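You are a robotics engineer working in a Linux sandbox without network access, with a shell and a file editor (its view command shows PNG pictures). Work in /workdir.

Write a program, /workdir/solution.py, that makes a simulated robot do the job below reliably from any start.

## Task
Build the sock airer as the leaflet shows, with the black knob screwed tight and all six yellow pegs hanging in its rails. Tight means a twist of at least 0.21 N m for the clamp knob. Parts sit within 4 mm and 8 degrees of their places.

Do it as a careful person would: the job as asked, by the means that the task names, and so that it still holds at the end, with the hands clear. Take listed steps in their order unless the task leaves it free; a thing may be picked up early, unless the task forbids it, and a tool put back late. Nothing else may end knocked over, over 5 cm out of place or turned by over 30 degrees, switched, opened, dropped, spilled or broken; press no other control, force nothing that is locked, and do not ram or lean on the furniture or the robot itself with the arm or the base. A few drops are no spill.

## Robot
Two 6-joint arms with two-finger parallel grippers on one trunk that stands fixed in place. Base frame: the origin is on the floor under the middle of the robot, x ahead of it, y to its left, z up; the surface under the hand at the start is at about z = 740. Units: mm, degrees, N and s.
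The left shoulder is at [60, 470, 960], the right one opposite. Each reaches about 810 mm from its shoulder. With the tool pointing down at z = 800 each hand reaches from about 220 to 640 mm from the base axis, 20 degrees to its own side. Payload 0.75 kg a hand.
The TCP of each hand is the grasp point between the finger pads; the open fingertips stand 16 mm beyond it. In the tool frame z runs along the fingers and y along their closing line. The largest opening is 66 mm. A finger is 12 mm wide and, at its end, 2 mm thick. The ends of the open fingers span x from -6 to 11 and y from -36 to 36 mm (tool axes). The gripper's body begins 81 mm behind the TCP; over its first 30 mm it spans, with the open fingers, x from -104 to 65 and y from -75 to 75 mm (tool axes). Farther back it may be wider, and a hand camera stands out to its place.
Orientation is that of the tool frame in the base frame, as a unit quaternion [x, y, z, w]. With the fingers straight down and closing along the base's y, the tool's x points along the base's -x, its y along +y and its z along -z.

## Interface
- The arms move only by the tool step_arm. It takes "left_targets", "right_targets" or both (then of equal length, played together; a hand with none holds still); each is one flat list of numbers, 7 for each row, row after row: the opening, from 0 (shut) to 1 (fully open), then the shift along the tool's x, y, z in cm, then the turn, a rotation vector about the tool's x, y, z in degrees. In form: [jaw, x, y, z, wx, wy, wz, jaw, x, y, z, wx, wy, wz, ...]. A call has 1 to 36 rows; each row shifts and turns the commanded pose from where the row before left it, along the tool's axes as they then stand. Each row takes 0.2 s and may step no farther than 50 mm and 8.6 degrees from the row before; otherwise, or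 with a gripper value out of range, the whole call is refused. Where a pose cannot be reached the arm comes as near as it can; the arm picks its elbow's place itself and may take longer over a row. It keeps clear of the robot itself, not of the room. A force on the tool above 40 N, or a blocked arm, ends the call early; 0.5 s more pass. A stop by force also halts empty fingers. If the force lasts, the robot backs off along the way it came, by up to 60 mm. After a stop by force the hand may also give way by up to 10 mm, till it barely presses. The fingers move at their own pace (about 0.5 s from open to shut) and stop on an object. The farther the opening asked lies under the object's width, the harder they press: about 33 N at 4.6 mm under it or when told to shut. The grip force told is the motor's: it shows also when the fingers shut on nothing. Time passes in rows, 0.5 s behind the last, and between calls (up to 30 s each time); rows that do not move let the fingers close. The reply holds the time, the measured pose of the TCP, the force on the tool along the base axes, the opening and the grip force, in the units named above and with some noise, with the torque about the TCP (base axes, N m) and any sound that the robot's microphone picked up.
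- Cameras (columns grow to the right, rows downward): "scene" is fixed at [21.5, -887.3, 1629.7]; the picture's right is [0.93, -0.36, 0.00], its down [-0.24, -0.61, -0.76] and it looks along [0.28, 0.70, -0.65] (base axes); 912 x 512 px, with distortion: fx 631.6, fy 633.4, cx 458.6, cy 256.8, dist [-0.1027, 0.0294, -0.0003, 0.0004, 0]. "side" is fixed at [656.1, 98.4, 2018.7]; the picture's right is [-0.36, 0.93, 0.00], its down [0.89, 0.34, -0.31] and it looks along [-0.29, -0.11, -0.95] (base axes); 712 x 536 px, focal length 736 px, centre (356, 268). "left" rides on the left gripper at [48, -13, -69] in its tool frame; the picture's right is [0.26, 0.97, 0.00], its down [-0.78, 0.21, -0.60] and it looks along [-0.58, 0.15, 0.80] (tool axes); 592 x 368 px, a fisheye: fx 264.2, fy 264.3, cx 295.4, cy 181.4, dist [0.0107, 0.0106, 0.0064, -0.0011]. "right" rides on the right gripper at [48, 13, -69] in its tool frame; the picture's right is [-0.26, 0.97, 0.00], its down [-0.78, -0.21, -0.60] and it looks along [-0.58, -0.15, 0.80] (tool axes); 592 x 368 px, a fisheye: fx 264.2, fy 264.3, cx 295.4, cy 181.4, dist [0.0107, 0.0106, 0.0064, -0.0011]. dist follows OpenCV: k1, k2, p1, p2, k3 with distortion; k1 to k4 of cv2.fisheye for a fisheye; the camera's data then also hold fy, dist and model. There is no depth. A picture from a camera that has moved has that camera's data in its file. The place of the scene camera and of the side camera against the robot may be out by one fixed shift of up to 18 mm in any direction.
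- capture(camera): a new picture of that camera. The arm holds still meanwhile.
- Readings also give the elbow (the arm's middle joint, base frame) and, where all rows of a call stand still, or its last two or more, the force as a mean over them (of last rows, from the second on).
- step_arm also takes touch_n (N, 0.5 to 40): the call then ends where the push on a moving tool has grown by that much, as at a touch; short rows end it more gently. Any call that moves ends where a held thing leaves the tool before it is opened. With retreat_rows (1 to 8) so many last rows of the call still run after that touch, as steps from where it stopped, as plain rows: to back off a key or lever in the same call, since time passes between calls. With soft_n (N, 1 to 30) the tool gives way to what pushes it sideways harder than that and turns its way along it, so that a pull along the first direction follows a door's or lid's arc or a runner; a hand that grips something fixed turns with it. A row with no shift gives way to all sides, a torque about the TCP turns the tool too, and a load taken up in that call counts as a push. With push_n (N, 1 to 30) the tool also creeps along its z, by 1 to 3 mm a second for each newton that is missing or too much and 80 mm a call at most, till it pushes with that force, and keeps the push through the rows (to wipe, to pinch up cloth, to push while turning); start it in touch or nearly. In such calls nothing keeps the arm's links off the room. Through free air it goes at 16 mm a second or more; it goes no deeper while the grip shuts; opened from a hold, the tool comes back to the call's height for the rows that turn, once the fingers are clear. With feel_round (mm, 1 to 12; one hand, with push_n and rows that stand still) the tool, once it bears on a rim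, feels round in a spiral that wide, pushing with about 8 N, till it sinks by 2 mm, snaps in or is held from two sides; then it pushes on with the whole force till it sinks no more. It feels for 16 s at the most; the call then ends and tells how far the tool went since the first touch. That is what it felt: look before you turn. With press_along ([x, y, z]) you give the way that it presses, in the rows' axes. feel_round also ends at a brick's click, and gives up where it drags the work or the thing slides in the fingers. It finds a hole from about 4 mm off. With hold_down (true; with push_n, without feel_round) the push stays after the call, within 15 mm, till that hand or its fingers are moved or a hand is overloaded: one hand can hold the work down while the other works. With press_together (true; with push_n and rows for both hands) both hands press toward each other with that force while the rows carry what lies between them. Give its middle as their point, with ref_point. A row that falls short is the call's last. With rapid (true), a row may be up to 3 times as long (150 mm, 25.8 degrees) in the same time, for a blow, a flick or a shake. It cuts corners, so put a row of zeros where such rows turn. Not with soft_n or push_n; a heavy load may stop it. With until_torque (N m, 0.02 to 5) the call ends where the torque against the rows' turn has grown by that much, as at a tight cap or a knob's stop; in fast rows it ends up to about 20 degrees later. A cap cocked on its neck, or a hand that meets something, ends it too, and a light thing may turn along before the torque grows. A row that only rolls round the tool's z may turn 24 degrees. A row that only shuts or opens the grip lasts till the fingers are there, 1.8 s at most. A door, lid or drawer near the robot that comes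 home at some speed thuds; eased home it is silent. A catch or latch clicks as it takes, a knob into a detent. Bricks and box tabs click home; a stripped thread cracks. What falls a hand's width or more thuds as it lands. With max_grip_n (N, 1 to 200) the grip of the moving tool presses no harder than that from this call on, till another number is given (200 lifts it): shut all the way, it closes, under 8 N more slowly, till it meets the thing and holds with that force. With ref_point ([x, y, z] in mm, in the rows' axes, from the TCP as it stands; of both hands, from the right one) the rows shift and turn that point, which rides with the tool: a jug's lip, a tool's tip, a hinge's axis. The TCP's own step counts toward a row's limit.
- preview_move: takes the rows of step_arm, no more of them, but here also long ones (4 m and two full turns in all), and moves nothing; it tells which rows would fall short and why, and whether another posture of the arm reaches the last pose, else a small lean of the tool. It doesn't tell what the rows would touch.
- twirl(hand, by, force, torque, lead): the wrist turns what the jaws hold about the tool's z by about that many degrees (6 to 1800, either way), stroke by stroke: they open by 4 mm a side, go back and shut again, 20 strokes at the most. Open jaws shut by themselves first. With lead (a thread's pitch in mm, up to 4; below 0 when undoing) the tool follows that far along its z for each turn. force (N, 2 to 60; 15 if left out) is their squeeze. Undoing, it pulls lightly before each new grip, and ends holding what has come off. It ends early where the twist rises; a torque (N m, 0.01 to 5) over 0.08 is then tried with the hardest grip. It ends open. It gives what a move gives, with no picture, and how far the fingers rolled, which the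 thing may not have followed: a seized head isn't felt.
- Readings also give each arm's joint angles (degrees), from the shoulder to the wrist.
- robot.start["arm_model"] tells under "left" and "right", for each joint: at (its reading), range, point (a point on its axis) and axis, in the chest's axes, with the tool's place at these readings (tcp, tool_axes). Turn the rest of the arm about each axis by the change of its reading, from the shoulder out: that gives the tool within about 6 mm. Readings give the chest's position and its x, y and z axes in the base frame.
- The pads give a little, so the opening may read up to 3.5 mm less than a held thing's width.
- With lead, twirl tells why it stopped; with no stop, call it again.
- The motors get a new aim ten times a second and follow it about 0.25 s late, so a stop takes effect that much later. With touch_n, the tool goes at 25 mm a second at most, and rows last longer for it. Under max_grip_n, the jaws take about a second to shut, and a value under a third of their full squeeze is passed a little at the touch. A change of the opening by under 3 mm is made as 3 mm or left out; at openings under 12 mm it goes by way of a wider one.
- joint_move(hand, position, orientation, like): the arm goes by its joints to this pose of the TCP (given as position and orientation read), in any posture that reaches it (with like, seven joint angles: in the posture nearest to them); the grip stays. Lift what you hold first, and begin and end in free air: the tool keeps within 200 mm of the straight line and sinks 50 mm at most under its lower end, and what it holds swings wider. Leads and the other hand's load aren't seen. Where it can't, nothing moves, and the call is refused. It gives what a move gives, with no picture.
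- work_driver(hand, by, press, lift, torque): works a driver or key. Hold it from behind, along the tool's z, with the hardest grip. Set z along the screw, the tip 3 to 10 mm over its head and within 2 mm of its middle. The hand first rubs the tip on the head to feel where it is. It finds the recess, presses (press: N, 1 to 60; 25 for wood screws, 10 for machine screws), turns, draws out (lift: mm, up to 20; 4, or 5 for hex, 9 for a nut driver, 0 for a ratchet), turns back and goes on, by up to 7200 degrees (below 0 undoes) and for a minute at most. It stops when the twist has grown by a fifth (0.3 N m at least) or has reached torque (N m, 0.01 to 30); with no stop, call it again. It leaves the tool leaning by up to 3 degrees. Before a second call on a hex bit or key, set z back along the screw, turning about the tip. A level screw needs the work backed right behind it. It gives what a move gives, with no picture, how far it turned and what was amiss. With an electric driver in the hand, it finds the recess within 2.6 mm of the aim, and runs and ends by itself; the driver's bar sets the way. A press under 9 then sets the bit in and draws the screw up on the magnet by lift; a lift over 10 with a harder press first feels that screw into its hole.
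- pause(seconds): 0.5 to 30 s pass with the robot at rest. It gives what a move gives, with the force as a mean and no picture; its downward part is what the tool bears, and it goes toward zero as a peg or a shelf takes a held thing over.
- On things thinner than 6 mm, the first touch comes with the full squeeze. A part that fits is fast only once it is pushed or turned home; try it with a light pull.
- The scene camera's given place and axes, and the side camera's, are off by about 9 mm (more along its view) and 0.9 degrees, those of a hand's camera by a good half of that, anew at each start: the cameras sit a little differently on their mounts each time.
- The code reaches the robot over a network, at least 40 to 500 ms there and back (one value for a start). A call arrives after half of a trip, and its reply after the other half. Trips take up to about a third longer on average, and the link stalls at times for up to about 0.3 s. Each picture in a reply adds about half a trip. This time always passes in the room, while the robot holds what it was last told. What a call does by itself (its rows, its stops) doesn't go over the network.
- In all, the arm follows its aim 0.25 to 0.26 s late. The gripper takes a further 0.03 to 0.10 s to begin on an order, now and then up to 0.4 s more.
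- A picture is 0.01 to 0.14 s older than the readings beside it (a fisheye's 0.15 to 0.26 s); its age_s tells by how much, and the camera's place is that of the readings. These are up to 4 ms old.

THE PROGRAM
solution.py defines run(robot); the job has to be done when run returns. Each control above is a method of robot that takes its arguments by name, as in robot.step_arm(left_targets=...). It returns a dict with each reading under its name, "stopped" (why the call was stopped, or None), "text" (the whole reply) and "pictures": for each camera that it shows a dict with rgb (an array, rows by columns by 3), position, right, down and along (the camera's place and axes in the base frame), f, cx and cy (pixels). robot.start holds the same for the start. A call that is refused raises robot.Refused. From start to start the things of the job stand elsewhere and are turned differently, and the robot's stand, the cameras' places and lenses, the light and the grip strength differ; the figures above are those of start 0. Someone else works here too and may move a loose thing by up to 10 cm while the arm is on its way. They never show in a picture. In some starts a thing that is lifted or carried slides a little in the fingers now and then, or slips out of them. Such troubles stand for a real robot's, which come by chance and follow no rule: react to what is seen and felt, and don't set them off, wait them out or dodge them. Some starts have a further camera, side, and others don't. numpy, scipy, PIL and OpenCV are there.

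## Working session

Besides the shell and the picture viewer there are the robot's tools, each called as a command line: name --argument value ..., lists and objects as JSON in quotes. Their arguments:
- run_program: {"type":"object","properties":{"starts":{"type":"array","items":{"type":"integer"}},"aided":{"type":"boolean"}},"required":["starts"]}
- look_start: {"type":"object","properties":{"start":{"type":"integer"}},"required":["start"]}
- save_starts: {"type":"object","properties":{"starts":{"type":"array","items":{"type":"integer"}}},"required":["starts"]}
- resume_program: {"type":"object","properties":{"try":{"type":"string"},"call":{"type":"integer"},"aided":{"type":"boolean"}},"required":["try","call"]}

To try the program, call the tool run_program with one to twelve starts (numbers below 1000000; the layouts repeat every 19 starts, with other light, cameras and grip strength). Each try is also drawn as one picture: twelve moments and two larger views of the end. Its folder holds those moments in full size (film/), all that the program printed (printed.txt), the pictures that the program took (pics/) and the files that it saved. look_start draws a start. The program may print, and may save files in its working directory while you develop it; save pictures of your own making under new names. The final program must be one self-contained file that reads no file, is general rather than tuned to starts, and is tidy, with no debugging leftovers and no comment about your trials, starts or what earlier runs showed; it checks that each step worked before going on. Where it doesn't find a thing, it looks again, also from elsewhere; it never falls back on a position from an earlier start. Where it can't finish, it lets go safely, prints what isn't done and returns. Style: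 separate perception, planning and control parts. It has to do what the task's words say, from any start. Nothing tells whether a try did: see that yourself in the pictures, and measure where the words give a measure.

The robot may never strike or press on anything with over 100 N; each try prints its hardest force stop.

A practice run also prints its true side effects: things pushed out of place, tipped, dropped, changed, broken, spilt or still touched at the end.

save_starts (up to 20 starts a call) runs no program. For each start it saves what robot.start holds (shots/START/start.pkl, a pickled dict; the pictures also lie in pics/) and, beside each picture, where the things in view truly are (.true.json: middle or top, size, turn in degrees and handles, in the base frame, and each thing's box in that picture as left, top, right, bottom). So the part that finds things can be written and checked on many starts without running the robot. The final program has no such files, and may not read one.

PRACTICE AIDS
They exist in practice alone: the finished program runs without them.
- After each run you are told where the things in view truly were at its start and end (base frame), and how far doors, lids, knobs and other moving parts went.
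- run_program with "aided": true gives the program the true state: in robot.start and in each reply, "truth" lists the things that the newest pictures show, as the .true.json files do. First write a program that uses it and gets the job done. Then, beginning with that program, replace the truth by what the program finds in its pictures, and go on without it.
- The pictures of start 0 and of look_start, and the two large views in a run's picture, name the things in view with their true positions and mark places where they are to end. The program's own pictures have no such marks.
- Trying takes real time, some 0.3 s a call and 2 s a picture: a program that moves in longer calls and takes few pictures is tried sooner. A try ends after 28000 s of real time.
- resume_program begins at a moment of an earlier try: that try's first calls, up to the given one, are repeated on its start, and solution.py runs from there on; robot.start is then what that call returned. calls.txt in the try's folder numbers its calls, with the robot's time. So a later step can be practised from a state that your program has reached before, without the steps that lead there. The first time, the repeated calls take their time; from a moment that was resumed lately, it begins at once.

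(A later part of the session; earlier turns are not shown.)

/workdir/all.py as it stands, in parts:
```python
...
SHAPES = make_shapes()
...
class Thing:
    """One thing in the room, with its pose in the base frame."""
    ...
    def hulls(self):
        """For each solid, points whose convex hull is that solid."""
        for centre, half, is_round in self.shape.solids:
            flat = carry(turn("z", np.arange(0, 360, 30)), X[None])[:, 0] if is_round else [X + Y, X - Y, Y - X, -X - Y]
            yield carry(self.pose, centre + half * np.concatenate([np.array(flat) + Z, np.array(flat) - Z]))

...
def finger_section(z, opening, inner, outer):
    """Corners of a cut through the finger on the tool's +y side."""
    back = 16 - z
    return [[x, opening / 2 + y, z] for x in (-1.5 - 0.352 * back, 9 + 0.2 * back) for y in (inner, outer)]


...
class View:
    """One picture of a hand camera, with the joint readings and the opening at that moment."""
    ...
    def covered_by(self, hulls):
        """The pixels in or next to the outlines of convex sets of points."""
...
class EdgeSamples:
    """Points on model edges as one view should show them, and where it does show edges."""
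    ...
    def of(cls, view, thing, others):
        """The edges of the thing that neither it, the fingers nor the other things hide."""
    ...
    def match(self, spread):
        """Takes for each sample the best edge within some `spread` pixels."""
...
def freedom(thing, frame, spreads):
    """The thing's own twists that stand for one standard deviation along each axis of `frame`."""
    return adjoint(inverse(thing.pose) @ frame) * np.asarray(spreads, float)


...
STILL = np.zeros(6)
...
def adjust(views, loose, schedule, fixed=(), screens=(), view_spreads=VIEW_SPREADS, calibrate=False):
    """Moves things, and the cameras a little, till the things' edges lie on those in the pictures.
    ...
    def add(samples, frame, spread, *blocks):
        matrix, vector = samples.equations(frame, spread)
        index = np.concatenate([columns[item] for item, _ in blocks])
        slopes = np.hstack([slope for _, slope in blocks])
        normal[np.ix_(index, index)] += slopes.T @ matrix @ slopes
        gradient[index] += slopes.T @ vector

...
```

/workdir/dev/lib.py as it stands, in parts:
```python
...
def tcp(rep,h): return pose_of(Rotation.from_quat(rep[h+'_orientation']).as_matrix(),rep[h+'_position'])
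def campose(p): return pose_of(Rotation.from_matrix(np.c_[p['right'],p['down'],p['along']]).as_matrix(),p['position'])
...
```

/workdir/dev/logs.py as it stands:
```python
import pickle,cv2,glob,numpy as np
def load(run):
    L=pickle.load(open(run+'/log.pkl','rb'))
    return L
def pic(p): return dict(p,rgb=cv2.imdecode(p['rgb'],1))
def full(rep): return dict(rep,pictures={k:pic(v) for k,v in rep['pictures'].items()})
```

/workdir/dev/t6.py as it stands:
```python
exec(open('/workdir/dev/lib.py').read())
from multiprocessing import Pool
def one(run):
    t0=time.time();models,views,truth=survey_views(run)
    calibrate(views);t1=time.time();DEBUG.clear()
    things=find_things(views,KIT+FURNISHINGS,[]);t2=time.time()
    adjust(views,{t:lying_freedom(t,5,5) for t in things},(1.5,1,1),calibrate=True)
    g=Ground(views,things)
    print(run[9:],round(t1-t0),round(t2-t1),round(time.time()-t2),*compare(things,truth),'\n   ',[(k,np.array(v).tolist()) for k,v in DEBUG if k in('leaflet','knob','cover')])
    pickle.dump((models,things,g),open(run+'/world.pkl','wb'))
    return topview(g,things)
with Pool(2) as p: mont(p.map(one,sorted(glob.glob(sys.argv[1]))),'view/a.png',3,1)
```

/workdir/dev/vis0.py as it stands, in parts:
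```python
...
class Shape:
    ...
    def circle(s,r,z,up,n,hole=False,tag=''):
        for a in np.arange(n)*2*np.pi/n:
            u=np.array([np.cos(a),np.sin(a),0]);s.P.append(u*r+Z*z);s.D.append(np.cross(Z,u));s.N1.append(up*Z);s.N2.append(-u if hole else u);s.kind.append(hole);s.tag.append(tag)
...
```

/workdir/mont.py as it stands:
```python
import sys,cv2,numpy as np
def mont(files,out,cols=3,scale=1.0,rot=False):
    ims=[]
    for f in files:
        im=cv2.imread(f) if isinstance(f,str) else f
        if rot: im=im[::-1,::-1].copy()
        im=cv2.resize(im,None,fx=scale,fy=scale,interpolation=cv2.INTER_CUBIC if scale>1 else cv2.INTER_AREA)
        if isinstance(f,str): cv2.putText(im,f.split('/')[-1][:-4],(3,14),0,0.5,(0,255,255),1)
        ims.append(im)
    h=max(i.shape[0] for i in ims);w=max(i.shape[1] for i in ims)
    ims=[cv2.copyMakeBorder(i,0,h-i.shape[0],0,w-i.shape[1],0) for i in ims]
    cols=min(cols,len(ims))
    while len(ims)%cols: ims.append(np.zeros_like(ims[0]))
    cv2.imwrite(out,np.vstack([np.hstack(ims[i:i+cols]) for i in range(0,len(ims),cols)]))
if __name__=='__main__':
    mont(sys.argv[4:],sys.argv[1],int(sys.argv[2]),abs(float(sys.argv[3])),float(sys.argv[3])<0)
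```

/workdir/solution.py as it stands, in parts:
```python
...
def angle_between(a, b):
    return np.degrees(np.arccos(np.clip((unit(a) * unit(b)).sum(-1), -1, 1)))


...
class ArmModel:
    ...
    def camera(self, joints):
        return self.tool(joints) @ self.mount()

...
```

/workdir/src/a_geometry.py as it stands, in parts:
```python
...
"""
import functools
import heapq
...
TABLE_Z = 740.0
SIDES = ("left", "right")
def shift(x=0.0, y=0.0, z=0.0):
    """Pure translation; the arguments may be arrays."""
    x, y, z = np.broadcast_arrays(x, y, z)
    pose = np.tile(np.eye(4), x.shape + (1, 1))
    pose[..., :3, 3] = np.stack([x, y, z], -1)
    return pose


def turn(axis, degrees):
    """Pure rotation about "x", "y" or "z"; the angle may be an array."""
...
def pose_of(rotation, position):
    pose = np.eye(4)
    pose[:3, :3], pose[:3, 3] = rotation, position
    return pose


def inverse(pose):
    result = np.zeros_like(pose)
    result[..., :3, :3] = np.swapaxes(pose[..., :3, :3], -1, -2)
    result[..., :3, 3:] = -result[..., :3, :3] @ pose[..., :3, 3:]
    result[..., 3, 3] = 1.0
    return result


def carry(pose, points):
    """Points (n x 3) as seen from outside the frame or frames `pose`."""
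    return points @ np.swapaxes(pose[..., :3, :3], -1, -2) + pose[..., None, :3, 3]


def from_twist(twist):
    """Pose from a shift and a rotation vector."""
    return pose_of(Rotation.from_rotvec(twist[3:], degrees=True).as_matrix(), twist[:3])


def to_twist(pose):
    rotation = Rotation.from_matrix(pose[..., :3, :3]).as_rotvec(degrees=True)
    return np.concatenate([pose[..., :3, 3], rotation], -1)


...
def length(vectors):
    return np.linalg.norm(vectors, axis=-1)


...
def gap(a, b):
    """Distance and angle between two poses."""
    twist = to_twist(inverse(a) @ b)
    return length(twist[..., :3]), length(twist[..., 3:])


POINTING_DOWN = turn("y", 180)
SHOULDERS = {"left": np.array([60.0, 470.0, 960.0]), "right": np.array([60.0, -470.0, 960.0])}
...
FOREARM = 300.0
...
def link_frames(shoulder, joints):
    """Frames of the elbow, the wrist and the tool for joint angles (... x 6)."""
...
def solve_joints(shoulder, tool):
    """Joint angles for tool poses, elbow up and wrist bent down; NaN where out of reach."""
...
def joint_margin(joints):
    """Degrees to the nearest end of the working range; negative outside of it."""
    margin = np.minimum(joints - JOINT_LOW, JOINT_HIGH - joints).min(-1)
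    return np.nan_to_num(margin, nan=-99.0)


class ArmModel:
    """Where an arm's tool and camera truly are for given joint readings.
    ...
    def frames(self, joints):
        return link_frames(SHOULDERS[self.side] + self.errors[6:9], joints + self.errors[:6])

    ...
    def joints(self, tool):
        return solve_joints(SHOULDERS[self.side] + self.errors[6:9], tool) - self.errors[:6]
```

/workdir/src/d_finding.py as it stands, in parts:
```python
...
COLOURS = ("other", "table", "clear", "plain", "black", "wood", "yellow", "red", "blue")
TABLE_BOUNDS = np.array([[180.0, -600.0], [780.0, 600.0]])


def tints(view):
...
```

```bash
cd /workdir
cat > src/e_planning.py <<'EOF'


# ======================================================================================
# Planning: room for the arm, and paths
# ======================================================================================

PATH_ROOM = 16.0
TRAVEL_PER_DEGREE = np.array([9, 9, 7, 3.5, 3.5, 2.2])


def box_points(low, high, step):
    """Points on the surface of a box, at most `step` apart."""
    axes = [np.linspace(a, b, int(np.ceil((b - a) / step)) + 1) for a, b in zip(low, high)]
    grid = np.stack(np.meshgrid(*axes), -1).reshape(-1, 3)
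    return grid[((grid == low) | (grid == high)).any(1)]


@functools.cache
def gripper_spheres(side, opening):
    """Centres and radii of spheres that cover a gripper, in the tool frame."""
    pieces = []
    for back in (0, 5, 10, 16, 23, 31, 41, 52, 66, 82):
        taper = min(back, 52)
        cut = box_points((-1.5 - 0.352 * taper, opening / 2 + 0.095 * back, 16 - back),
                         (9 + 0.2 * taper, opening / 2 + 2 + 0.67 * taper, 16 - back), 6 + back / 4)
        pieces += [(cut * [1, s, 1], 2 + back / 14) for s in (1, -1)]
    camera_y = -13 if side == "left" else 13
    pieces += [(box_points((-28, -63, -113), (28, 63, -93), 22), 18),
               (box_points((-92, -18, -118), (-45, 18, -93), 22), 18),
               (box_points((42, camera_y - 10, -100), (56, camera_y + 10, -76), 22), 18),
               (np.outer([-135, -165, -200], Z), 46)]
    return np.concatenate([c for c, _ in pieces]), np.concatenate([np.full(len(c), r) for c, r in pieces])


class Obstacles:
    """Everything that the arm has to keep off."""

    def __init__(self, things, ground):
        self.things, self.ground = list(things), ground

    def plus(self, *things):
        return Obstacles([*self.things, *things], self.ground)

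    def without(self, *things):
        return Obstacles([thing for thing in self.things if thing not in things], self.ground)

    def clearance(self, centres, radii):
        """For each set of spheres (... x n x 3), the least gap to an obstacle, up to PATH_ROOM."""
        points = centres.reshape(-1, 3)
        reach = np.broadcast_to(radii + PATH_ROOM, centres.shape[:-1]).ravel()
        free = np.minimum(self.ground.distance(points), reach)
        x, y, z = points.T.copy()
        for thing in self.things:
            corners = carry(thing.pose, thing.shape.corners)
            middle, half = (corners.max(0) + corners.min(0)) / 2, np.ptp(corners, axis=0) / 2
            near = np.nonzero(z - reach < middle[2] + half[2])[0]
            near = near[np.abs(y[near] - middle[1]) < half[1] + reach[near]]
            near = near[np.abs(x[near] - middle[0]) < half[0] + reach[near]]
            free[near] = np.minimum(free[near], thing.distance(points[near]))
        return (free.reshape(centres.shape[:-1]) - radii).min(-1)


class Body:
    """Spheres that cover an arm's forearm, its gripper and the thing that it holds."""

    def __init__(self, model, opening, load=None):
        self.model = model
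        self.centres, self.radii = gripper_spheres(model.side, round(opening))
        if load is not None:
            points = carry(load.pose, load.shape.edges[::2, 0])
            self.centres = np.concatenate([self.centres, points])
            self.radii = np.append(self.radii, np.full(len(points), 2.0))

    def spheres(self, joints):
        elbow, _, tool = self.model.frames(joints)
        forearm = carry(elbow, np.outer(np.linspace(60, FOREARM, 7), X))
        return np.concatenate([carry(tool, self.centres), forearm], -2), np.append(self.radii, np.full(7, 42.0))

    def clearance(self, obstacles, joints):
        return obstacles.clearance(*self.spheres(joints))


def travel(a, b):
    """Roughly how far the gripper moves between two sets of joint angles."""
    return length((b - a) * TRAVEL_PER_DEGREE)


def plan_path(body, obstacles, start, goal):
    """Joint angles at the corners of a clear path, or None. Near its ends it may be tighter."""
    ends = np.array([start, goal])
    end_room = body.clearance(obstacles, ends)
    end_spheres = body.spheres(ends)[0][:, :-7:10]

    def are_clear(joints):
        centres, radii = body.spheres(joints)
        away = length(centres[:, None, :-7:10] - end_spheres).mean(-1)
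        needed = np.minimum((end_room - 1.5 + 0.25 * away).min(-1), PATH_ROOM - 0.5)
        return obstacles.clearance(centres, radii) >= needed

    @functools.cache
    def is_joined(a, b):
        steps = np.linspace(nodes[a], nodes[b], int(travel(nodes[a], nodes[b]) / 9) + 2)
        return are_clear(steps[2::5]).all() and are_clear(steps).all()

    rng = np.random.default_rng(0)
    rises = [body.model.joints(shift(z=[30, 70, 130]) @ body.model.tool(end)) for end in ends]
    folds = [end + np.outer([4, 10, 20], fold) for end in ends for fold in ([0, -1, 0, 0, 0, 0], [0, -1.5, 1.2, 0, 0, 0])]
    nodes, fresh = ends, np.concatenate(rises + folds)
    for spread in (8, 16, 28, 40):
        fresh = fresh[joint_margin(fresh) > 0]
        nodes = np.concatenate([nodes, fresh[are_clear(fresh)]])
        queue, reached = [(0.0, 0.0, [0])], set()
        for _ in range(1200):
            if not queue:
                break
            _, so_far, route = heapq.heappop(queue)
            node = route[-1]
            if node in reached or (node and not is_joined(route[-2], node)):
                continue
            if node == 1:
                return nodes[route]
            reached.add(node)
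            costs = so_far + travel(nodes[node], nodes) + 40
            for other, outlook in enumerate(costs + 1.3 * travel(nodes, goal)):
                if other not in reached:
                    heapq.heappush(queue, (outlook, costs[other], route + [other]))
        along = np.clip(rng.uniform(-0.3, 1.3, (40, 1)), 0, 1)
        fresh = start + (goal - start) * along + spread * (rng.normal(size=(40, 6)) * [0.6, 0.6, 1, 1, 1, 1.5] - [0, 0.6, 0, 0, 0, 0])
    return None


def straight_path(model, start, goal, step=10.0):
    """Joint angles along the straight way between two poses of the tool."""
    twist = to_twist(inverse(start) @ goal)
    count = int(max(length(twist[:3]), 4 * length(twist[3:])) / step) + 1
    return model.joints(np.array([start @ from_twist(twist * k / count) for k in range(1, count + 1)]))
EOF
sed -i 's/^JOINT_HIGH = .*/JOINT_HIGH = np.array([150.0, 66.0, 150.0, 120.0, 110.0, 168.0])/' src/a_geometry.py
python - <<'EOF'
import re
p='/workdir/src/d_finding.py';s=open(p).read()
s+='''        solid = self.heights[..., None] > np.arange(filled.shape[2] + 12) * self.step
        self.free = (ndimage.distance_transform_edt(~solid, self.step) - self.step / 2).astype(np.float32)
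        self.wall = self.origin[0] + self.step * np.nonzero(self.table.any(1))[0][0] + TABLE_DEPTH

    def cells(self, points):
        cells = (points - [*(self.origin - self.step / 2), TABLE_Z]) / self.step
        return tuple(np.clip(cells, 0, np.array(self.free.shape) - 1).astype(int).T)

    def distance(self, points):
        """Distance of points from the table, the robot's platform, the wall and the unknown things."""
        x, _, z = points.T
        platform = np.hypot(np.maximum(x - PLATFORM_FRONT, 0), np.maximum(z - PLATFORM_TOP, 0))
        return np.minimum(np.minimum(self.free[self.cells(points)], z - TABLE_Z + 1), np.minimum(platform, self.wall - x))
'''
s=s.replace('TABLE_BOUNDS = np.array([[180.0, -600.0], [780.0, 600.0]])','TABLE_BOUNDS = np.array([[180.0, -600.0], [780.0, 600.0]])\nTABLE_DEPTH = 520.0\nPLATFORM_FRONT, PLATFORM_TOP = 195.0, 836.0')
open(p,'w').write(s)
EOF
cat > dev/t12.py <<'EOF'
exec(open('/workdir/dev/lib.py').read())
run='runs/007_start2'
models,things,g=pickle.load(open(run+'/world.pkl','rb'))
L=load(run);st=L[0][2];ims=[]
print(len(gripper_spheres('left',66)[0]))
for cam in st['pictures']:
    if cam in SIDES: continue
    p=pic(st['pictures'][cam]);C=campose(p);im=cv2.resize((255*(p['rgb'][...,::-1]/255)**.6).astype(np.uint8),None,fx=2,fy=2)
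    K=np.array([[p['f'],0,p['cx']],[0,p.get('fy',p['f']),p['cy']],[0,0,1]])
    for h in SIDES:
        c,r=Body(models[h],66).spheres(solve_joints(SHOULDERS[h],tcp(st,h)));l=carry(inverse(C),c)
        uv=cv2.projectPoints(l,np.zeros(3),np.zeros(3),K,np.array(p.get('dist',[0,0,0,0.]),float))[0][:,0]*2
        m=np.zeros(im.shape[:2],np.uint8)
        for u,rr,z in zip(uv,r,l[:,2]): cv2.circle(m,tuple(u.astype(int)),int(2*rr*p['f']/z)+1,1,-1)
        cv2.drawContours(im,cv2.findContours(m,cv2.RETR_LIST,cv2.CHAIN_APPROX_NONE)[0],-1,(0,255,255),1)
        x,y,w,hh=cv2.boundingRect(m);ims.append(im[max(y-20,0):y+hh+20,max(x-20,0):x+w+20].copy())
mont(ims,'view/a.png',2,1)
EOF
python dev/t12.py
```

```text
285
```

View /workdir/view/a.png

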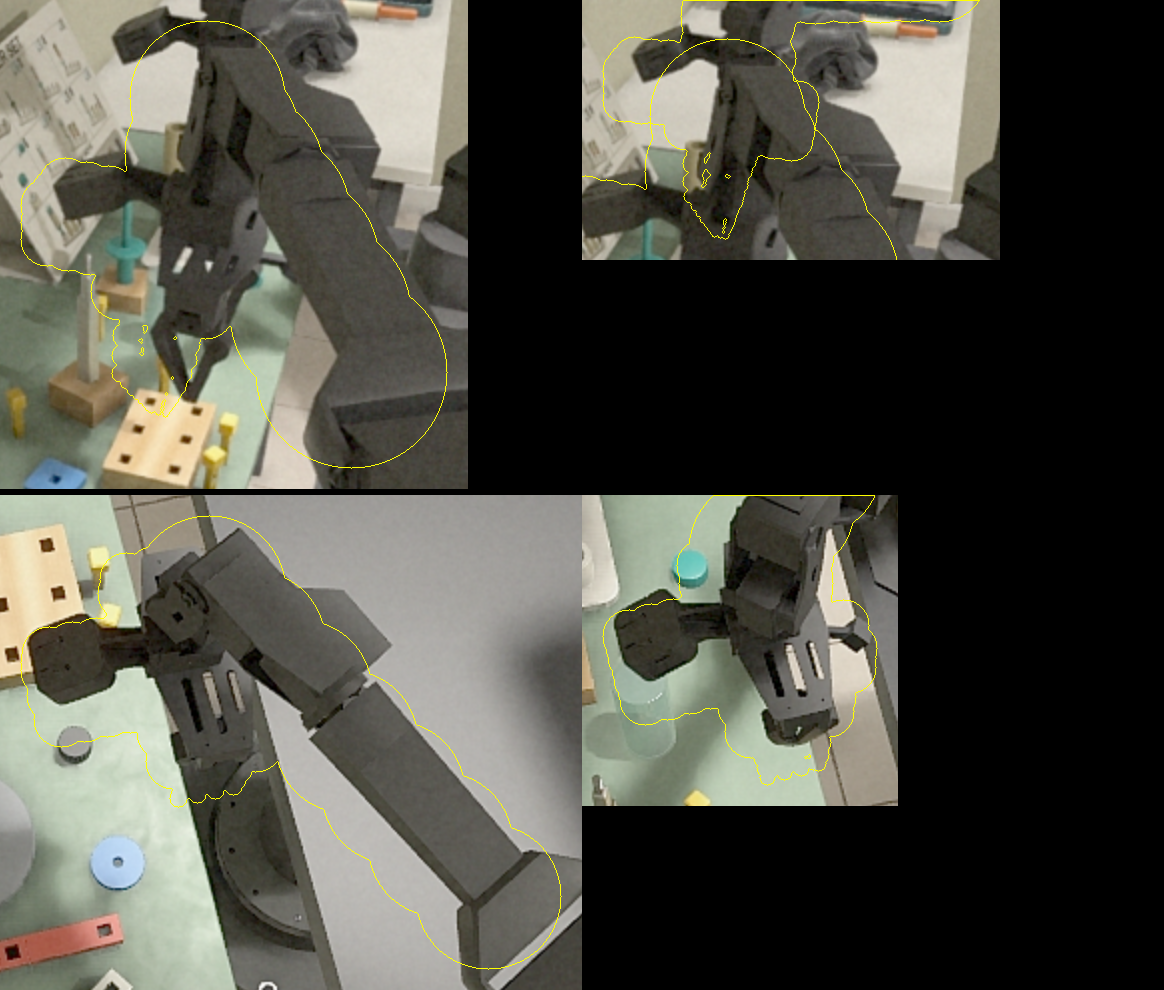

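```bash
cd /workdir && cat > src/f_grasps.py <<'EOF'


# ======================================================================================
# Planning: grasps, and ways to bring a thing to its place
# ======================================================================================

Grasp = collections.namedtuple("Grasp", "pose width opening")
Transfer = collections.namedtuple("Transfer", "cost side grasp goal")

PAD = np.array([3.8, 0.0, 11.0])
BACK_OFF = 45.0
SQUARE, ROUND = np.arange(0, 360, 90), np.arange(0, 360, 15)

# For each kind: the points where the pads may go, the closing directions, and the width there.
GRIPS = {
    "base": ([(0, 0, 36)], SQUARE, 32),
    "post": ([(0, 0, 135), (0, 0, 100), (0, 0, 65)], SQUARE, 18),
    "hub": ([(0, 0, 8)], SQUARE, 54),
    "white rail": ([(x, 0, 9) for x in (28, -28, 40, -40)], (0, 180), 25),
    "red rail": ([(x, 0, 9) for x in (28, -28, 40, -40)], (0, 180), 25),
    "disc": ([(0, 0, 7.5)], ROUND, 49.5),
    "knob": ([(0, 0, 13)], ROUND, 31),
    "peg": ([(0, 0, 58)], SQUARE, 19),
}
# How far a part is lifted out of its seat, and how far above it the part is brought.
RISE = {"base": 20, "post": 58, "hub": 64, "white rail": 52, "red rail": 52, "disc": 34, "knob": 22, "peg": 62}


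@functools.cache
def grasps_of(kind):
    """Tool poses in the thing's frame, and how much each is disliked."""
    points, yaws, _ = GRIPS[kind]
    poses, costs = [], []
    for (rank, point), yaw, tilt in itertools.product(enumerate(points), yaws, np.arange(-135, 136, 7.5)):
        pose = shift(*point) @ turn("z", yaw) @ POINTING_DOWN @ turn("y", tilt) @ shift(*-PAD)
        lowest = carry(pose, np.array(finger_section(16, 0, 0, 0)))[:, 2].min()
        poses.append(shift(z=max(0, 2.5 - lowest)) @ pose)
        costs.append((tilt / 25) ** 2 + 0.6 * (tilt > 0) + 0.4 * (rank // 2 if "rail" in kind else rank))
    return np.array(poses), np.array(costs)


def make_grasp(kind, index):
    width = GRIPS[kind][2]
    return Grasp(grasps_of(kind)[0][index], width, min(width + 13, 66))


def handling_costs(model, thing, obstacles, rise, allowed=True):
    """For each grasp, the cost of taking or leaving the thing where it is; inf where impossible."""
    tools = thing.pose @ grasps_of(thing.kind)[0]
    costs = np.full(len(tools), np.inf)
    index = np.nonzero(allowed & (joint_margin(model.joints(tools)) > 1))[0]
    tools = tools[index]
    stations = [tools] + [shift(z=rise * k) @ tools for k in (0.3, 0.6, 1)] + [tools @ shift(z=-BACK_OFF * k) for k in (0.4, 1)]
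    joints = model.joints(np.array(stations))
    margin = joint_margin(joints).min(0)
    able = (margin > 1) & (np.abs(joints - joints[0]).max((0, 2)) < 40)
    if able.any():
        body = Body(model, make_grasp(thing.kind, 0).opening)
        room = body.clearance(obstacles.plus(thing), joints[:, able])
        lowest = room.min(0)
        costs[index[able]] = np.where(lowest > 0, 8 / (margin[able] + 3) + 2 / (lowest + 1) + 8 / (np.abs(room[[3, 5]].min(0)) + 2), np.inf)
    return costs


def best_transfer(models, thing, goals, obstacles, rise):
    """The best arm, grasp and goal pose to move the thing in one go; None if there is no way."""
    others, best = obstacles.without(thing), None
    for side, model in models.items():
        taking = handling_costs(model, thing, others, RISE[thing.kind] if thing.kind == "post" else 30) + grasps_of(thing.kind)[1]
        for goal in goals if np.isfinite(taking).any() else ():
            costs = taking + handling_costs(model, Thing(thing.kind, goal), others, rise, np.isfinite(taking))
            if costs.min() < (best.cost if best else np.inf):
                best = Transfer(costs.min(), side, make_grasp(thing.kind, costs.argmin()), goal)
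    return best
EOF
sed -i 's/^import functools/import collections\nimport functools/' src/a_geometry.py
cat > src/g_control.py <<'EOF'


# ======================================================================================
# Control: one arm
# ======================================================================================

class Trouble(Exception):
    """A step did not go as planned."""


class Arm:
    """Sends an arm its rows, keeps track of the commanded pose and makes up for the joints' lag."""

    def __init__(self, robot, side):
        self.robot, self.side, self.model = robot, side, ArmModel(side)
        self.jaw = 1.0
        self.load = None
        self.lag_found = np.zeros((2, 6))
        self.rising = np.zeros(6, int)
        self.read(robot.start)
        self.camera_mount = inverse(self.reading) @ camera_pose(robot.start["pictures"][side])
        self.take_over(self.joints)

    def read(self, reply):
        self.reading = pose_of(Rotation.from_quat(reply[self.side + "_orientation"]).as_matrix(), reply[self.side + "_position"])
        self.joints = solve_joints(SHOULDERS[self.side], self.reading)
        self.opening = reply[self.side + "_width"]
        self.force = np.array(reply[self.side + "_ft_force"])
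        return reply

    def tool(self):
        return self.model.tool(self.joints)

    def take_over(self, command):
        """Sets the commanded pose anew, so that the rows to come start from a known one."""
        pose = link_frames(SHOULDERS[self.side], command)[2]
        self.read(self.robot.joint_move(hand=self.side, position=pose[:3, 3].tolist(),
                                        orientation=Rotation.from_matrix(pose[:3, :3]).as_quat().tolist()))
        self.command = command

    def lags(self, joints):
        """How far each joint's command must lead it when its angle falls, and when it rises."""
        reach = length(link_frames(np.zeros(3), joints)[1][:2, 3])
        return self.lag_found + [[-0.15, 0.1 - 0.0056 * reach, -0.7, -0.2, -0.4, -0.2],
                                 [0.15, 0.7 - 0.0021 * reach, 0.3, 0.2, 0.15, 0.2]]

    def play(self, commands, **options):
        """Plays joint commands, one for each row. Returns why they were stopped, or None."""
        for first in range(0, len(commands), 36):
            chunk = np.array([self.command, *commands[first:first + 36]])
            poses = link_frames(SHOULDERS[self.side], chunk)[2]
            steps = to_twist(inverse(poses[:-1]) @ poses[1:]) * [0.1, 0.1, 0.1, 1, 1, 1]
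            rows = np.insert(steps, 0, self.jaw, axis=1).ravel().tolist()
            reply = self.read(self.robot.step_arm(**{self.side + "_targets": rows}, **options))
            self.command = chunk[-1]
            if reply["stopped"] or "push_n" in options:
                self.take_over(self.joints + self.lags(self.joints).mean(0))
                return reply["stopped"]
        return None

    def follow(self, path, pace=35.0, learn=True, **options):
        """Moves through the joint angles of a path, by at most `pace` mm a row, easing in at its end."""
        corners = np.array([self.joints, *path])
        if joint_margin(corners[1:]).min() < -6:
            raise Trouble("a pose is out of reach")
        passed = np.append(0, np.cumsum(travel(corners[:-1], corners[1:]) + 1e-6))
        marks, step = [passed[-1]], min(pace, 3.0)
        while marks[0] > step:
            marks.insert(0, marks[0] - step)
            step = min(pace, 1.8 * step)
        marks = np.union1d(marks, passed[1:]) if len(path) < 6 else np.array(marks)
        wanted = np.stack([np.interp(marks, passed, column) for column in corners.T], 1)
        commands, turned = [self.command], self.joints.copy()
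        for joints in wanted:
            moved = np.abs(joints - turned) > 0.04
            self.rising = np.where(moved, joints > turned, self.rising)
            turned = np.where(moved, joints, turned)
            commands += small_steps(commands[-1], joints + self.lags(joints)[self.rising, range(6)])
        stopped = self.play(commands[1:], **options)
        if learn and not stopped:
            self.lag_found[self.rising, range(6)] += 0.7 * np.clip(corners[-1] - self.joints, -0.6, 0.6)
        return stopped

    def glide(self, goal, pace=8.0, **options):
        """Moves the tool straight to a pose."""
        return self.follow(straight_path(self.model, self.tool(), goal), pace, **options)

    def set_opening(self, opening, **options):
        self.jaw = float(np.clip(opening / 66, 0, 1))
        self.play([self.command] * 2, **options)

    def look(self):
        picture = self.robot.capture(camera=self.side)["pictures"][self.side]
        joints = solve_joints(SHOULDERS[self.side], camera_pose(picture) @ inverse(self.camera_mount))
        return View(picture, self.model, joints, self.opening)


def camera_pose(picture):
    axes = np.array([picture["right"], picture["down"], picture["along"]]).T
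    return pose_of(Rotation.from_matrix(axes).as_matrix(), picture["position"])


def small_steps(start, goal):
    """Joint commands from one to another, close enough together for single rows."""
    distance, angle = gap(*link_frames(np.zeros(3), np.array([start, goal]))[2])
    return list(np.linspace(start, goal, int(max(distance / 42, angle / 7.5)) + 2)[1:])
EOF
python dev/t6.py 'runs/007_start2' | cut -c1-200
```

```text
start2 7 7 2 n=16 gauge [-1.97 -5.5 ] -0.5 ['peg 2.9mm -3deg up1.0/0'] 
    [('leaflet', [[0.69, 0.21], [0.65, 0.24], [0.63, 0.19], [0.62, 0.25]]), ('knob', [[1.23, 0.42], [1.02, 0.76]]), ('cover', [[0.34, 0.49]])]
```

```bash
cd /workdir && cat > src/h_skills.py <<'EOF'


# ======================================================================================
# Control: taking things, putting them down and seating them
# ======================================================================================

class World:
    """What is known of the table: its ground, and the things that are not in a hand."""

    def __init__(self, things, ground):
        self.things, self.ground = things, ground

    def obstacles(self):
        return Obstacles(self.things, self.ground)

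    def find(self, kind):
        return next(thing for thing in self.things if thing.kind == kind)


def travel_to(arm, world, joints):
    path = plan_path(Body(arm.model, arm.opening, arm.load), world.obstacles(), arm.joints, joints)
    if path is None:
        raise Trouble("no clear path")
    stopped = arm.follow(path[1:], 22 if arm.load else 36, learn=False)
    if stopped:
        raise Trouble(stopped)


def close_in(arm, goal, tolerance=1.0, tries=3):
    for _ in range(tries):
        stopped = arm.glide(goal)
        TRACE("close_in", (arm.tool() - goal)[:3, 3], gap(arm.tool(), goal)[1])
        if stopped:
            raise Trouble(stopped)
        if gap(arm.tool(), goal)[0] < tolerance:
            return


def pick(arm, world, thing, grasp):
    arm.jaw = grasp.opening / 66
    travel_to(arm, world, arm.model.joints(thing.pose @ grasp.pose @ shift(z=-BACK_OFF)))
    close_in(arm, thing.pose @ grasp.pose @ shift(z=-BACK_OFF + 15), 9)
    view, before = arm.look(), thing.pose
    support = adjust([view], {thing: freedom(thing, shift(*thing.middle()), [4, 4, 0.5, 0.2, 0.2, 8])}, (6, 4, 3, 2, 1.5, 1, 1),
                     screens=world.things, view_spreads=STILL)[thing]
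    TRACE("pick look", thing.kind, support, to_twist(inverse(before) @ thing.pose), view=view, things=world.things)
    close_in(arm, thing.pose @ grasp.pose @ shift(z=-8), 2)
    close_in(arm, thing.pose @ grasp.pose, 9)
    offset = to_twist(inverse(arm.tool()) @ thing.pose @ grasp.pose)
    arm.set_opening(0)
    TRACE("gripped", arm.opening, offset, arm.force)
    world.things.remove(thing)
    arm.load = Thing(thing.kind, from_twist(offset * [1, 0, 1, 0, 1, 0]) @ inverse(grasp.pose))
    stopped = arm.glide(shift(z=RISE[thing.kind] if thing.kind == "post" else 30) @ arm.tool(), learn=False)
    TRACE("lifted", stopped, arm.opening, arm.force)


def see_load(arm, view):
    """Fits the held thing in a picture, hides it there and returns the support."""
    held = Thing(arm.load.kind, view.tool @ arm.load.pose)
    slack = freedom(held, view.tool @ shift(*PAD), [1.5, 0.5, 1.5, 0.7, 3, 1])
    support = adjust([view], {held: slack}, (4, 3, 2, 1.5, 1, 1), view_spreads=STILL)[held]
    before, arm.load.pose = arm.load.pose, inverse(view.tool) @ held.pose
    TRACE("load", support, to_twist(inverse(shift(*PAD)) @ arm.load.pose @ inverse(before) @ shift(*PAD)), view=view, things=[held])
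    view.hidden |= view.covered_by(held.hulls())
    return support


def let_go(arm, world, grasp):
    thing = Thing(arm.load.kind, arm.tool() @ arm.load.pose)
    arm.set_opening(grasp.opening)
    arm.load = None
    world.things.append(thing)
    arm.glide(arm.tool() @ shift(z=-BACK_OFF), 12, learn=False)
    return thing


def put_down(arm, world, goal, grasp):
    travel_to(arm, world, arm.model.joints(shift(z=30) @ goal @ inverse(arm.load.pose)))
    see_load(arm, arm.look())
    tool = goal @ inverse(arm.load.pose)
    close_in(arm, shift(z=8) @ tool, 2)
    close_in(arm, shift(z=-1.5) @ tool, 9)
    thing = let_go(arm, world, grasp)
    thing.pose = goal
    view = arm.look()
    support = adjust([view], {thing: freedom(thing, shift(*thing.middle()), [4, 4, 0.5, 0.2, 0.2, 8])}, (6, 4, 3, 2, 1.5, 1, 1),
                     screens=world.things, view_spreads=STILL)[thing]
    TRACE("put down", thing.kind, support, to_twist(inverse(goal) @ thing.pose), view=view, things=world.things)
    return thing
EOF
cat > dev/rec.py <<'EOF'

# ---- dev only: recorder -------------------------------------------------------------
import pickle as _pk, time as _tm, traceback as _tb, os as _os, sys as _sys, io as _io
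np.set_printoptions(suppress=True, linewidth=200, precision=2)
cv2.setNumThreads(1)
class Recorder:
    now = None
    def __init__(s, robot, first=0):
        s._r = robot; s.start = robot.start; s.Refused = robot.Refused; s.calls = first; s.time = robot.start.get("time")
        s.log = [("start", {}, s._strip(robot.start))]; s.trace = open("trace.txt", "w", buffering=1); s.shots = 0; Recorder.now = s
    def _strip(s, rep):
        out = dict(rep)
        out["pictures"] = {k: dict(v, rgb=cv2.imencode(".png", v["rgb"], [cv2.IMWRITE_PNG_COMPRESSION, 1])[1]) for k, v in rep.get("pictures", {}).items()}
        return out
    def note(s, tag, **kw): s.log.append(("note", dict(kw, tag=tag), None))
    def __getattr__(s, name):
        if name.startswith("__"): raise AttributeError(name)
        def call(**kw):
            s.calls += 1
            try: rep = getattr(s._r, name)(**kw)
            except s.Refused as e:
                s.log.append((name, kw, str(e))); TRACE("REFUSED", name, str(e)); raise
            s.time = rep.get("time", s.time)
            extra = [l for l in rep["text"].split("\n") if not l.startswith(("time", "left", "right", "chest"))]
            if extra and name != "capture": TRACE("says", name, extra)
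            s.log.append((name, kw, s._strip(rep))); return rep
        return call
    def save(s): _pk.dump(s.log, open("log.pkl", "wb"))
def _draw(v, things, sc=2, gamma=.8):
    im = cv2.resize((255 * (v.image[..., ::-1] / 255) ** gamma).astype(np.uint8), None, fx=sc, fy=sc, interpolation=cv2.INTER_CUBIC)
    for t in things:
        s = EdgeSamples.of(v, t, things)
        if len(s.points) < 2: continue
        s.match(1)
        for p, o, w in zip(s.pixels, s.offsets, s.weights): cv2.circle(im, tuple(np.round(((p + .5) * sc - .5) * 16).astype(int)), int(7 * sc), (255, 0, 255) if w > 0 and abs(o) < .9 else (255, 255, 0), -1, cv2.LINE_AA, 4)
    return im[::-1, ::-1].copy()
def TRACE(*a, view=None, things=()):
    r = Recorder.now
    if r is None: return
    tag = ""
    if view is not None:
        r.shots += 1; tag = " [v%03d]" % r.shots; cv2.imwrite("v%03d.jpg" % r.shots, _draw(view, list(things)), [cv2.IMWRITE_JPEG_QUALITY, 88])
        r.note("view", n=r.shots, call=r.calls, camera=view.camera.copy(), tool=view.tool.copy(), joints=view.joints, opening=view.opening, side=view.model.side, errors=view.model.errors.copy(), things=[(t.kind, t.pose.copy()) for t in things])
    print("%4d %6.1f" % (r.calls, r.time), *("%.2f" % x if isinstance(x, float) else x for x in a), tag, file=r.trace)
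class _P(_pk.Pickler):
    def persistent_id(s, o):
        if isinstance(o, Recorder): return "robot"
        if isinstance(o, Shape): return "shape:" + next(k for k, v in SHAPES.items() if v is o)
        if isinstance(o, type) and globals().get(o.__name__) is o: return "class:" + o.__name__
class _U(_pk.Unpickler):
    def persistent_load(s, p): return Recorder.now if p == "robot" else SHAPES[p[6:]] if p.startswith("shape:") else globals()[p[6:]]
    def find_class(s, m, n): return globals()[n] if m == "__main__" else super().find_class(m, n)
def CHECK(state):
    r = Recorder.now; _P(open("cp%d.pkl" % r.calls, "wb")).dump(state); TRACE("checkpoint", r.calls)
def RESTORE(path): return _U(open(path, "rb")).load()
EOF
cat > dev/ex12.py <<'EOF'
PARK=np.array([5,-25,110,0,90,0.]);MIRROR={'left':np.ones(6),'right':np.array([-1,1,1,-1,1,-1.])}
def move(arms,world,thing,goals):
    t=best_transfer({h:a.model for h,a in arms.items()},thing,goals,world.obstacles(),30)
    TRACE('transfer',thing.kind,t.cost,t.side,angle_between((thing.pose@t.grasp.pose)[:3,2],-Z))
    for h,a in arms.items():
        if h!=t.side and travel(a.joints,PARK*MIRROR[h])>60: travel_to(a,world,PARK*MIRROR[h])
    pick(arms[t.side],world,thing,t.grasp);put_down(arms[t.side],world,t.goal,t.grasp)
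def run(robot):
    r=Recorder(robot,35)
    try:
        models,things,g=RESTORE('/workdir/runs/007_start2/world.pkl');world=World(things,g)
        for t in things: t.shape=SHAPES[t.kind]
        st=_pk.load(open('/workdir/runs/007_start2/log.pkl','rb'))[0][2]
        arms={}
        for h in SIDES:
            r.start=dict(robot.start,pictures=st['pictures']);a=arms[h]=Arm(r,h);a.model=models[h]
            a.camera_mount=inverse(pose_of(Rotation.from_quat(st[h+'_orientation']).as_matrix(),st[h+'_position']))@camera_pose(st['pictures'][h])
        move(arms,world,world.find('disc'),[shift(300,300,740)@turn('z',y) for y in (0,90,180,270)])
        move(arms,world,world.find('knob'),[shift(295,370,740)@turn('z',y) for y in (0,90,180,270)])
        move(arms,world,world.find('base'),[shift(345,40,740)@turn('z',y+20) for y in (0,90,180,270)])
        CHECK((arms,world))
    finally: r.save()
EOF
cat src/*.py dev/rec.py dev/ex12.py > solution.py
```

```text
(no output)
```

resume_program --try "007_start2" --call 35

```text
start 2: the program crashed; ended at 149 s after 46 calls; force stops 1, the hardest at 40 N; side effects: pa base is still touched; picture: runs/012_start2/film.png
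truly, at the start (base frame, mm): airer base middle [467.0, 68.0, 765.0], turned 174.0 degrees; airer post middle [465.0, -212.0, 847.0], turned -110.0 degrees; square hub middle [454.0, -61.0, 746.0], turned 78.0 degrees; white rail middle [453.0, 297.0, 749.0], turned 35.0 degrees; red rail middle [440.0, 180.0, 749.0], turned 1.0 degrees; sock peg middle [525.0, -128.0, 773.0], turned 135.0 degrees; sock peg middle [284.0, -161.0, 773.0], turned -93.0 degrees; sock peg middle [379.0, -248.0, 773.0], turned -54.0 degrees; sock peg middle [287.0, -102.0, 773.0], turned 61.0 degrees; sock peg middle [495.0, -342.0, 773.0], turned 6.0 degrees; sock peg middle [552.0, -44.0, 773.0], turned 7.0 degrees; round clamp disc middle [329.0, 118.0, 745.0], turned 78.0 degrees; clamp knob middle [343.0, 0.0, 751.0], turned -156.0 degrees; peg block middle [355.0, -145.0, 758.0], turned -90.0 degrees; roller cover middle [410.0, -365.0, 793.0], turned 90.0 degrees; post block middle [465.0, -212.0, 760.0], turned -110.0 degrees
truly, at the end (base frame, mm): airer base middle [413.0, 60.0, 765.0], turned 141.0 degrees; airer post middle [465.0, -212.0, 847.0], turned -110.0 degrees; square hub middle [454.0, -61.0, 746.0], turned 78.0 degrees; white rail middle [453.0, 297.0, 749.0], turned 35.0 degrees; red rail middle [440.0, 180.0, 749.0], turned 1.0 degrees; sock peg middle [525.0, -128.0, 773.0], turned 135.0 degrees; sock peg middle [284.0, -161.0, 773.0], turned -93.0 degrees; sock peg middle [379.0, -248.0, 773.0], turned -54.0 degrees; sock peg middle [287.0, -102.0, 773.0], turned 61.0 degrees; sock peg middle [495.0, -342.0, 773.0], turned 6.0 degrees; sock peg middle [552.0, -44.0, 773.0], turned 7.0 degrees; round clamp disc middle [298.0, 297.0, 745.0], turned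 -27.0 degrees; clamp knob middle [293.0, 367.0, 751.0], turned 13.0 degrees; peg block middle [355.0, -145.0, 758.0], turned -90.0 degrees; post block middle [465.0, -212.0, 760.0], turned -110.0 degrees; leaflet middle [691.0, 173.0, 873.0], turned -90.0 degrees
Traceback (most recent call last):
  File "solution.py", line 1419, in run
    move(arms,world,world.find('base'),[shift(345,40,740)@turn('z',y+20) for y in (0,90,180,270)])
    ~~~~^^^^^^^^^^^^^^^^^^^^^^^^^^^^^^^^^^^^^^^^^^^^^^^^^^^^^^^^^^^^^^^^^^^^^^^^^^^^^^^^^^^^^^^^^^
  File "solution.py", line 1406, in move
    pick(arms[t.side],world,thing,t.grasp);put_down(arms[t.side],world,t.goal,t.grasp)
                                           ~~~~~~~~^^^^^^^^^^^^^^^^^^^^^^^^^^^^^^^^^^^
  File "solution.py", line 1333, in put_down
    travel_to(arm, world, arm.model.joints(shift(z=30) @ goal @ inverse(arm.load.pose)))
    ~~~~~~~~~^^^^^^^^^^^^^^^^^^^^^^^^^^^^^^^^^^^^^^^^^^^^^^^^^^^^^^^^^^^^^^^^^^^^^^^^^^^
  File "solution.py", line 1280, in travel_to
    raise Trouble(stopped)
<run_path>.Trouble: stopped in row 9 (left hand): the force on the tool passed its limit at 40 N (the readings are from after the stop); the commanded pose is now the measured one
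```

```bash
cd /workdir && cat runs/012_start2/trace.txt
```

```text
  37   56.7 transfer disc 3.23 left 7.50 
  39   64.8 close_in [-0.23 -0.25 -0.61] 0.11 
  40   64.8 pick look disc 0.72 [ 2.96  0.11  0.15  0.01 -0.03  0.03]  [v001]
  41   66.9 close_in [-0.99  0.01  0.35] 0.34 
  42   68.2 close_in [ 1.9  -1.23  3.01] 0.80 
  43   69.9 gripped 47.60 [-0.67 -2.04  3.09  0.74 -0.3   0.08] [-2.3  5.2 12.9] 
  44   72.2 lifted None 48.00 [ 1.2 -0.6 -6.5] 
  47   86.9 load 0.67 [-0.28 -0.47 -0.44  0.37 -1.34 -0.06]  [v002]
  48   89.2 close_in [-1.62 -0.25 -1.84] 0.55 
  49   90.2 close_in [-0.36  1.36 -2.34] 0.22 
  50   91.2 close_in [ 0.14 -0.1   0.07] 0.08 
  51   92.6 close_in [ 0.64 -1.7   1.2 ] 0.31 
  54   96.9 put down disc 0.71 [ 2.19  0.95  0.28 -0.01  0.05  7.48]  [v003]
  54   96.9 transfer knob 2.64 left 7.50 
  56  106.3 close_in [ 0.43 -1.07  0.85] 0.31 
  57  106.3 pick look knob 0.54 [-0.31  1.73 -0.11  0.03  0.03  0.  ]  [v004]
  58  108.3 close_in [-0.32  1.33 -0.96] 0.24 
  59  109.6 close_in [-0.1   0.98 -1.16] 0.24 
  60  110.8 gripped 29.60 [-0.96 -0.56 -1.04  0.01 -0.2  -0.15] [-1.7  2.1  5.3] 
  61  112.8 lifted None 29.60 [-1.6  0.8 -6.5] 
  64  121.6 load 0.66 [ 0.74 -0.44 -0.86 -0.24  1.78  0.09]  [v005]
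  65  124.2 close_in [-1.72  0.63 -0.87] 0.36 
  66  125.0 close_in [-0.08 -0.33 -0.35] 0.32 
  67  126.4 close_in [ 0.01 -0.75  1.14] 0.27 
  70  130.8 put down knob 0.48 [-0.92  1.23 -0.25  0.05  0.03 -0.  ]  [v006]
  70  130.8 transfer base 2.89 left 7.50 
  72  137.6 close_in [ 0.1   0.71 -2.51] 0.61 
  73  137.6 pick look base 0.72 [-0.79  2.11  0.47 -0.02 -0.2  -1.18]  [v007]
  74  139.4 close_in [ 2.78 -0.98  4.04] 0.86 
  75  140.6 close_in [-1.98  3.37 -3.58] 0.97 
  76  141.6 close_in [-1.42  1.42 -2.28] 0.58 
  77  142.8 close_in [-0.82  1.11 -1.22] 0.41 
  78  144.0 gripped 32.00 [-1.07 -1.01 -1.1   0.37 -0.15  0.09] [-14.8  12.5   4.1] 
  79  146.1 lifted None 32.00 [  7.5  -7.1 -19. ] 
  80  148.3 says step_arm ['stops so far: 1, the hardest at 40 N', 'stopped in row 9 (left hand): the force on the tool passed its limit at 40 N (the readings are from after the stop); the commanded pose is now the measured one'] 
  81  149.1 says joint_move ['stops so far: 1, the hardest at 40 N'] 
```

```bash
cd /workdir && ls runs/012_start2 runs/012_start2/film; python mont.py view/a.png 2 0.75 runs/012_start2/v00{1,2,5,7}.jpg; python - <<'EOF'
exec(open('/workdir/dev/lib.py').read())
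L=load('runs/012_start2')
for n,k,r in L[-9:]:
    if n in('step_arm','joint_move'): print(n,r['left_position'],r['left_ft_force'],r['left_torque'],r['left_joint angles'],np.array(k.get('left_targets',[0]*7)).reshape(-1,7).sum(0))
print(np.array(L[-2][1]['left_targets']).reshape(-1,7))
EOF
```

```text
runs/012_start2:
calls.txt
film
film.png
log.pkl
pics
printed.txt
solution.py
trace.txt
v001.jpg
v002.jpg
v003.jpg
v004.jpg
v005.jpg
v006.jpg
v007.jpg

runs/012_start2/film:
00_52s.png
01_63s.png
02_70s.png
03_80s.png
04_87s.png
05_93s.png
06_111s.png
07_121s.png
08_128s.png
09_136s.png
10_144s.png
11_149s.png
step_arm [469.3, 69.8, 795.2] [3.9, -2.9, 3.5] [0.14, 0.25, 0.06] [44.8, 50.9, 0.0, 60.5, -1.6, 62.1, 41.4] [ 3.41  0.16  0.02  2.    0.02 -0.31  1.45]
step_arm [464.4, 74.0, 787.6] [-4.3, 4.5, 2.1] [0.04, 0.03, -0.02] [44.9, 51.5, 0.0, 60.8, -1.4, 63.0, 41.0] [ 1.36  0.43  0.13  0.25 -0.54  1.05 -0.01]
step_arm [465.0, 72.1, 788.9] [0.4, 0.4, -4.0] [0.2, 0.2, 0.04] [44.9, 51.3, 0.0, 60.8, -1.4, 62.5, 41.7] [ 1.36 -1.06 -0.81 -2.89  2.18 -2.85 -0.38]
step_arm [466.7, 71.8, 782.0] [-9.6, 9.4, 1.9] [0.18, 0.24, 0.03] [44.9, 52.3, 0.0, 60.4, -1.7, 61.9, 41.7] [ 2.05  0.62  0.94  3.38 -1.73  1.87  0.01]
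step_arm [467.1, 71.4, 782.0] [-14.8, 12.5, 4.1] [0.1, -0.28, 0.06] [44.9, 52.3, 0.0, 60.3, -1.6, 61.9, 41.7] [ 0.  0. -0.  0.  0.  0.  0.]
step_arm [460.1, 78.1, 783.6] [7.5, -7.1, -19.0] [-0.28, -0.24, 0.02] [44.8, 52.2, 0.0, 60.1, -1.3, 65.1, 41.5] [ 0.   -1.01 -0.74 -5.66  1.66 -1.62 -0.05]
step_arm [406.8, 65.9, 780.4] [-9.6, 9.0, 0.3] [-0.34, 0.16, 0.04] [48.6, 47.1, 0.0, 70.9, 2.2, 59.9, 10.9] [ 0.    9.49 -9.56  2.23  7.49  2.57 63.6 ]
joint_move [407.3, 66.0, 780.0] [6.1, -6.8, 0.1] [0.04, 0.52, -0.03] [48.5, 47.1, 0.0, 70.9, 2.4, 59.9, 10.9] [0 0 0 0 0 0 0]
[[ 0.    1.73 -0.    2.37 -0.82  2.19  3.94]
 [ 0.    0.82 -0.65 -0.54  0.77  0.08  5.4 ]
 [ 0.    0.78 -0.7  -0.53  0.77  0.02  5.39]
 [ 0.    0.74 -0.75 -0.51  0.76 -0.03  5.38]
 [ 0.    0.69 -0.8  -0.5   0.75 -0.09  5.37]
 [ 0.    0.63 -0.84 -0.49  0.74 -0.14  5.36]
 [ 0.    0.58 -0.88 -0.47  0.72 -0.2   5.35]
 [ 0.    0.52 -0.92 -0.46  0.7  -0.25  5.34]
 [ 0.    0.46 -0.95 -0.45  0.68 -0.3   5.33]
 [ 0.    0.4  -0.98 -0.44  0.65 -0.34  5.32]
 [ 0.    0.34 -1.   -0.42  0.62 -0.39  5.31]
 [ 0.    0.27 -1.02 -0.41  0.59 -0.43  5.29]
 [ 0.    0.05 -0.25 -0.1   0.14 -0.11  1.29]
 [ 0.    1.17  0.07  3.42  0.52  2.53 -0.33]
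 [ 0.    0.16  0.07  0.95 -0.06  0.01 -0.07]
 [ 0.    0.1   0.04  0.52 -0.03  0.01 -0.04]
 [ 0.    0.06  0.02  0.29 -0.02  0.   -0.02]]
```

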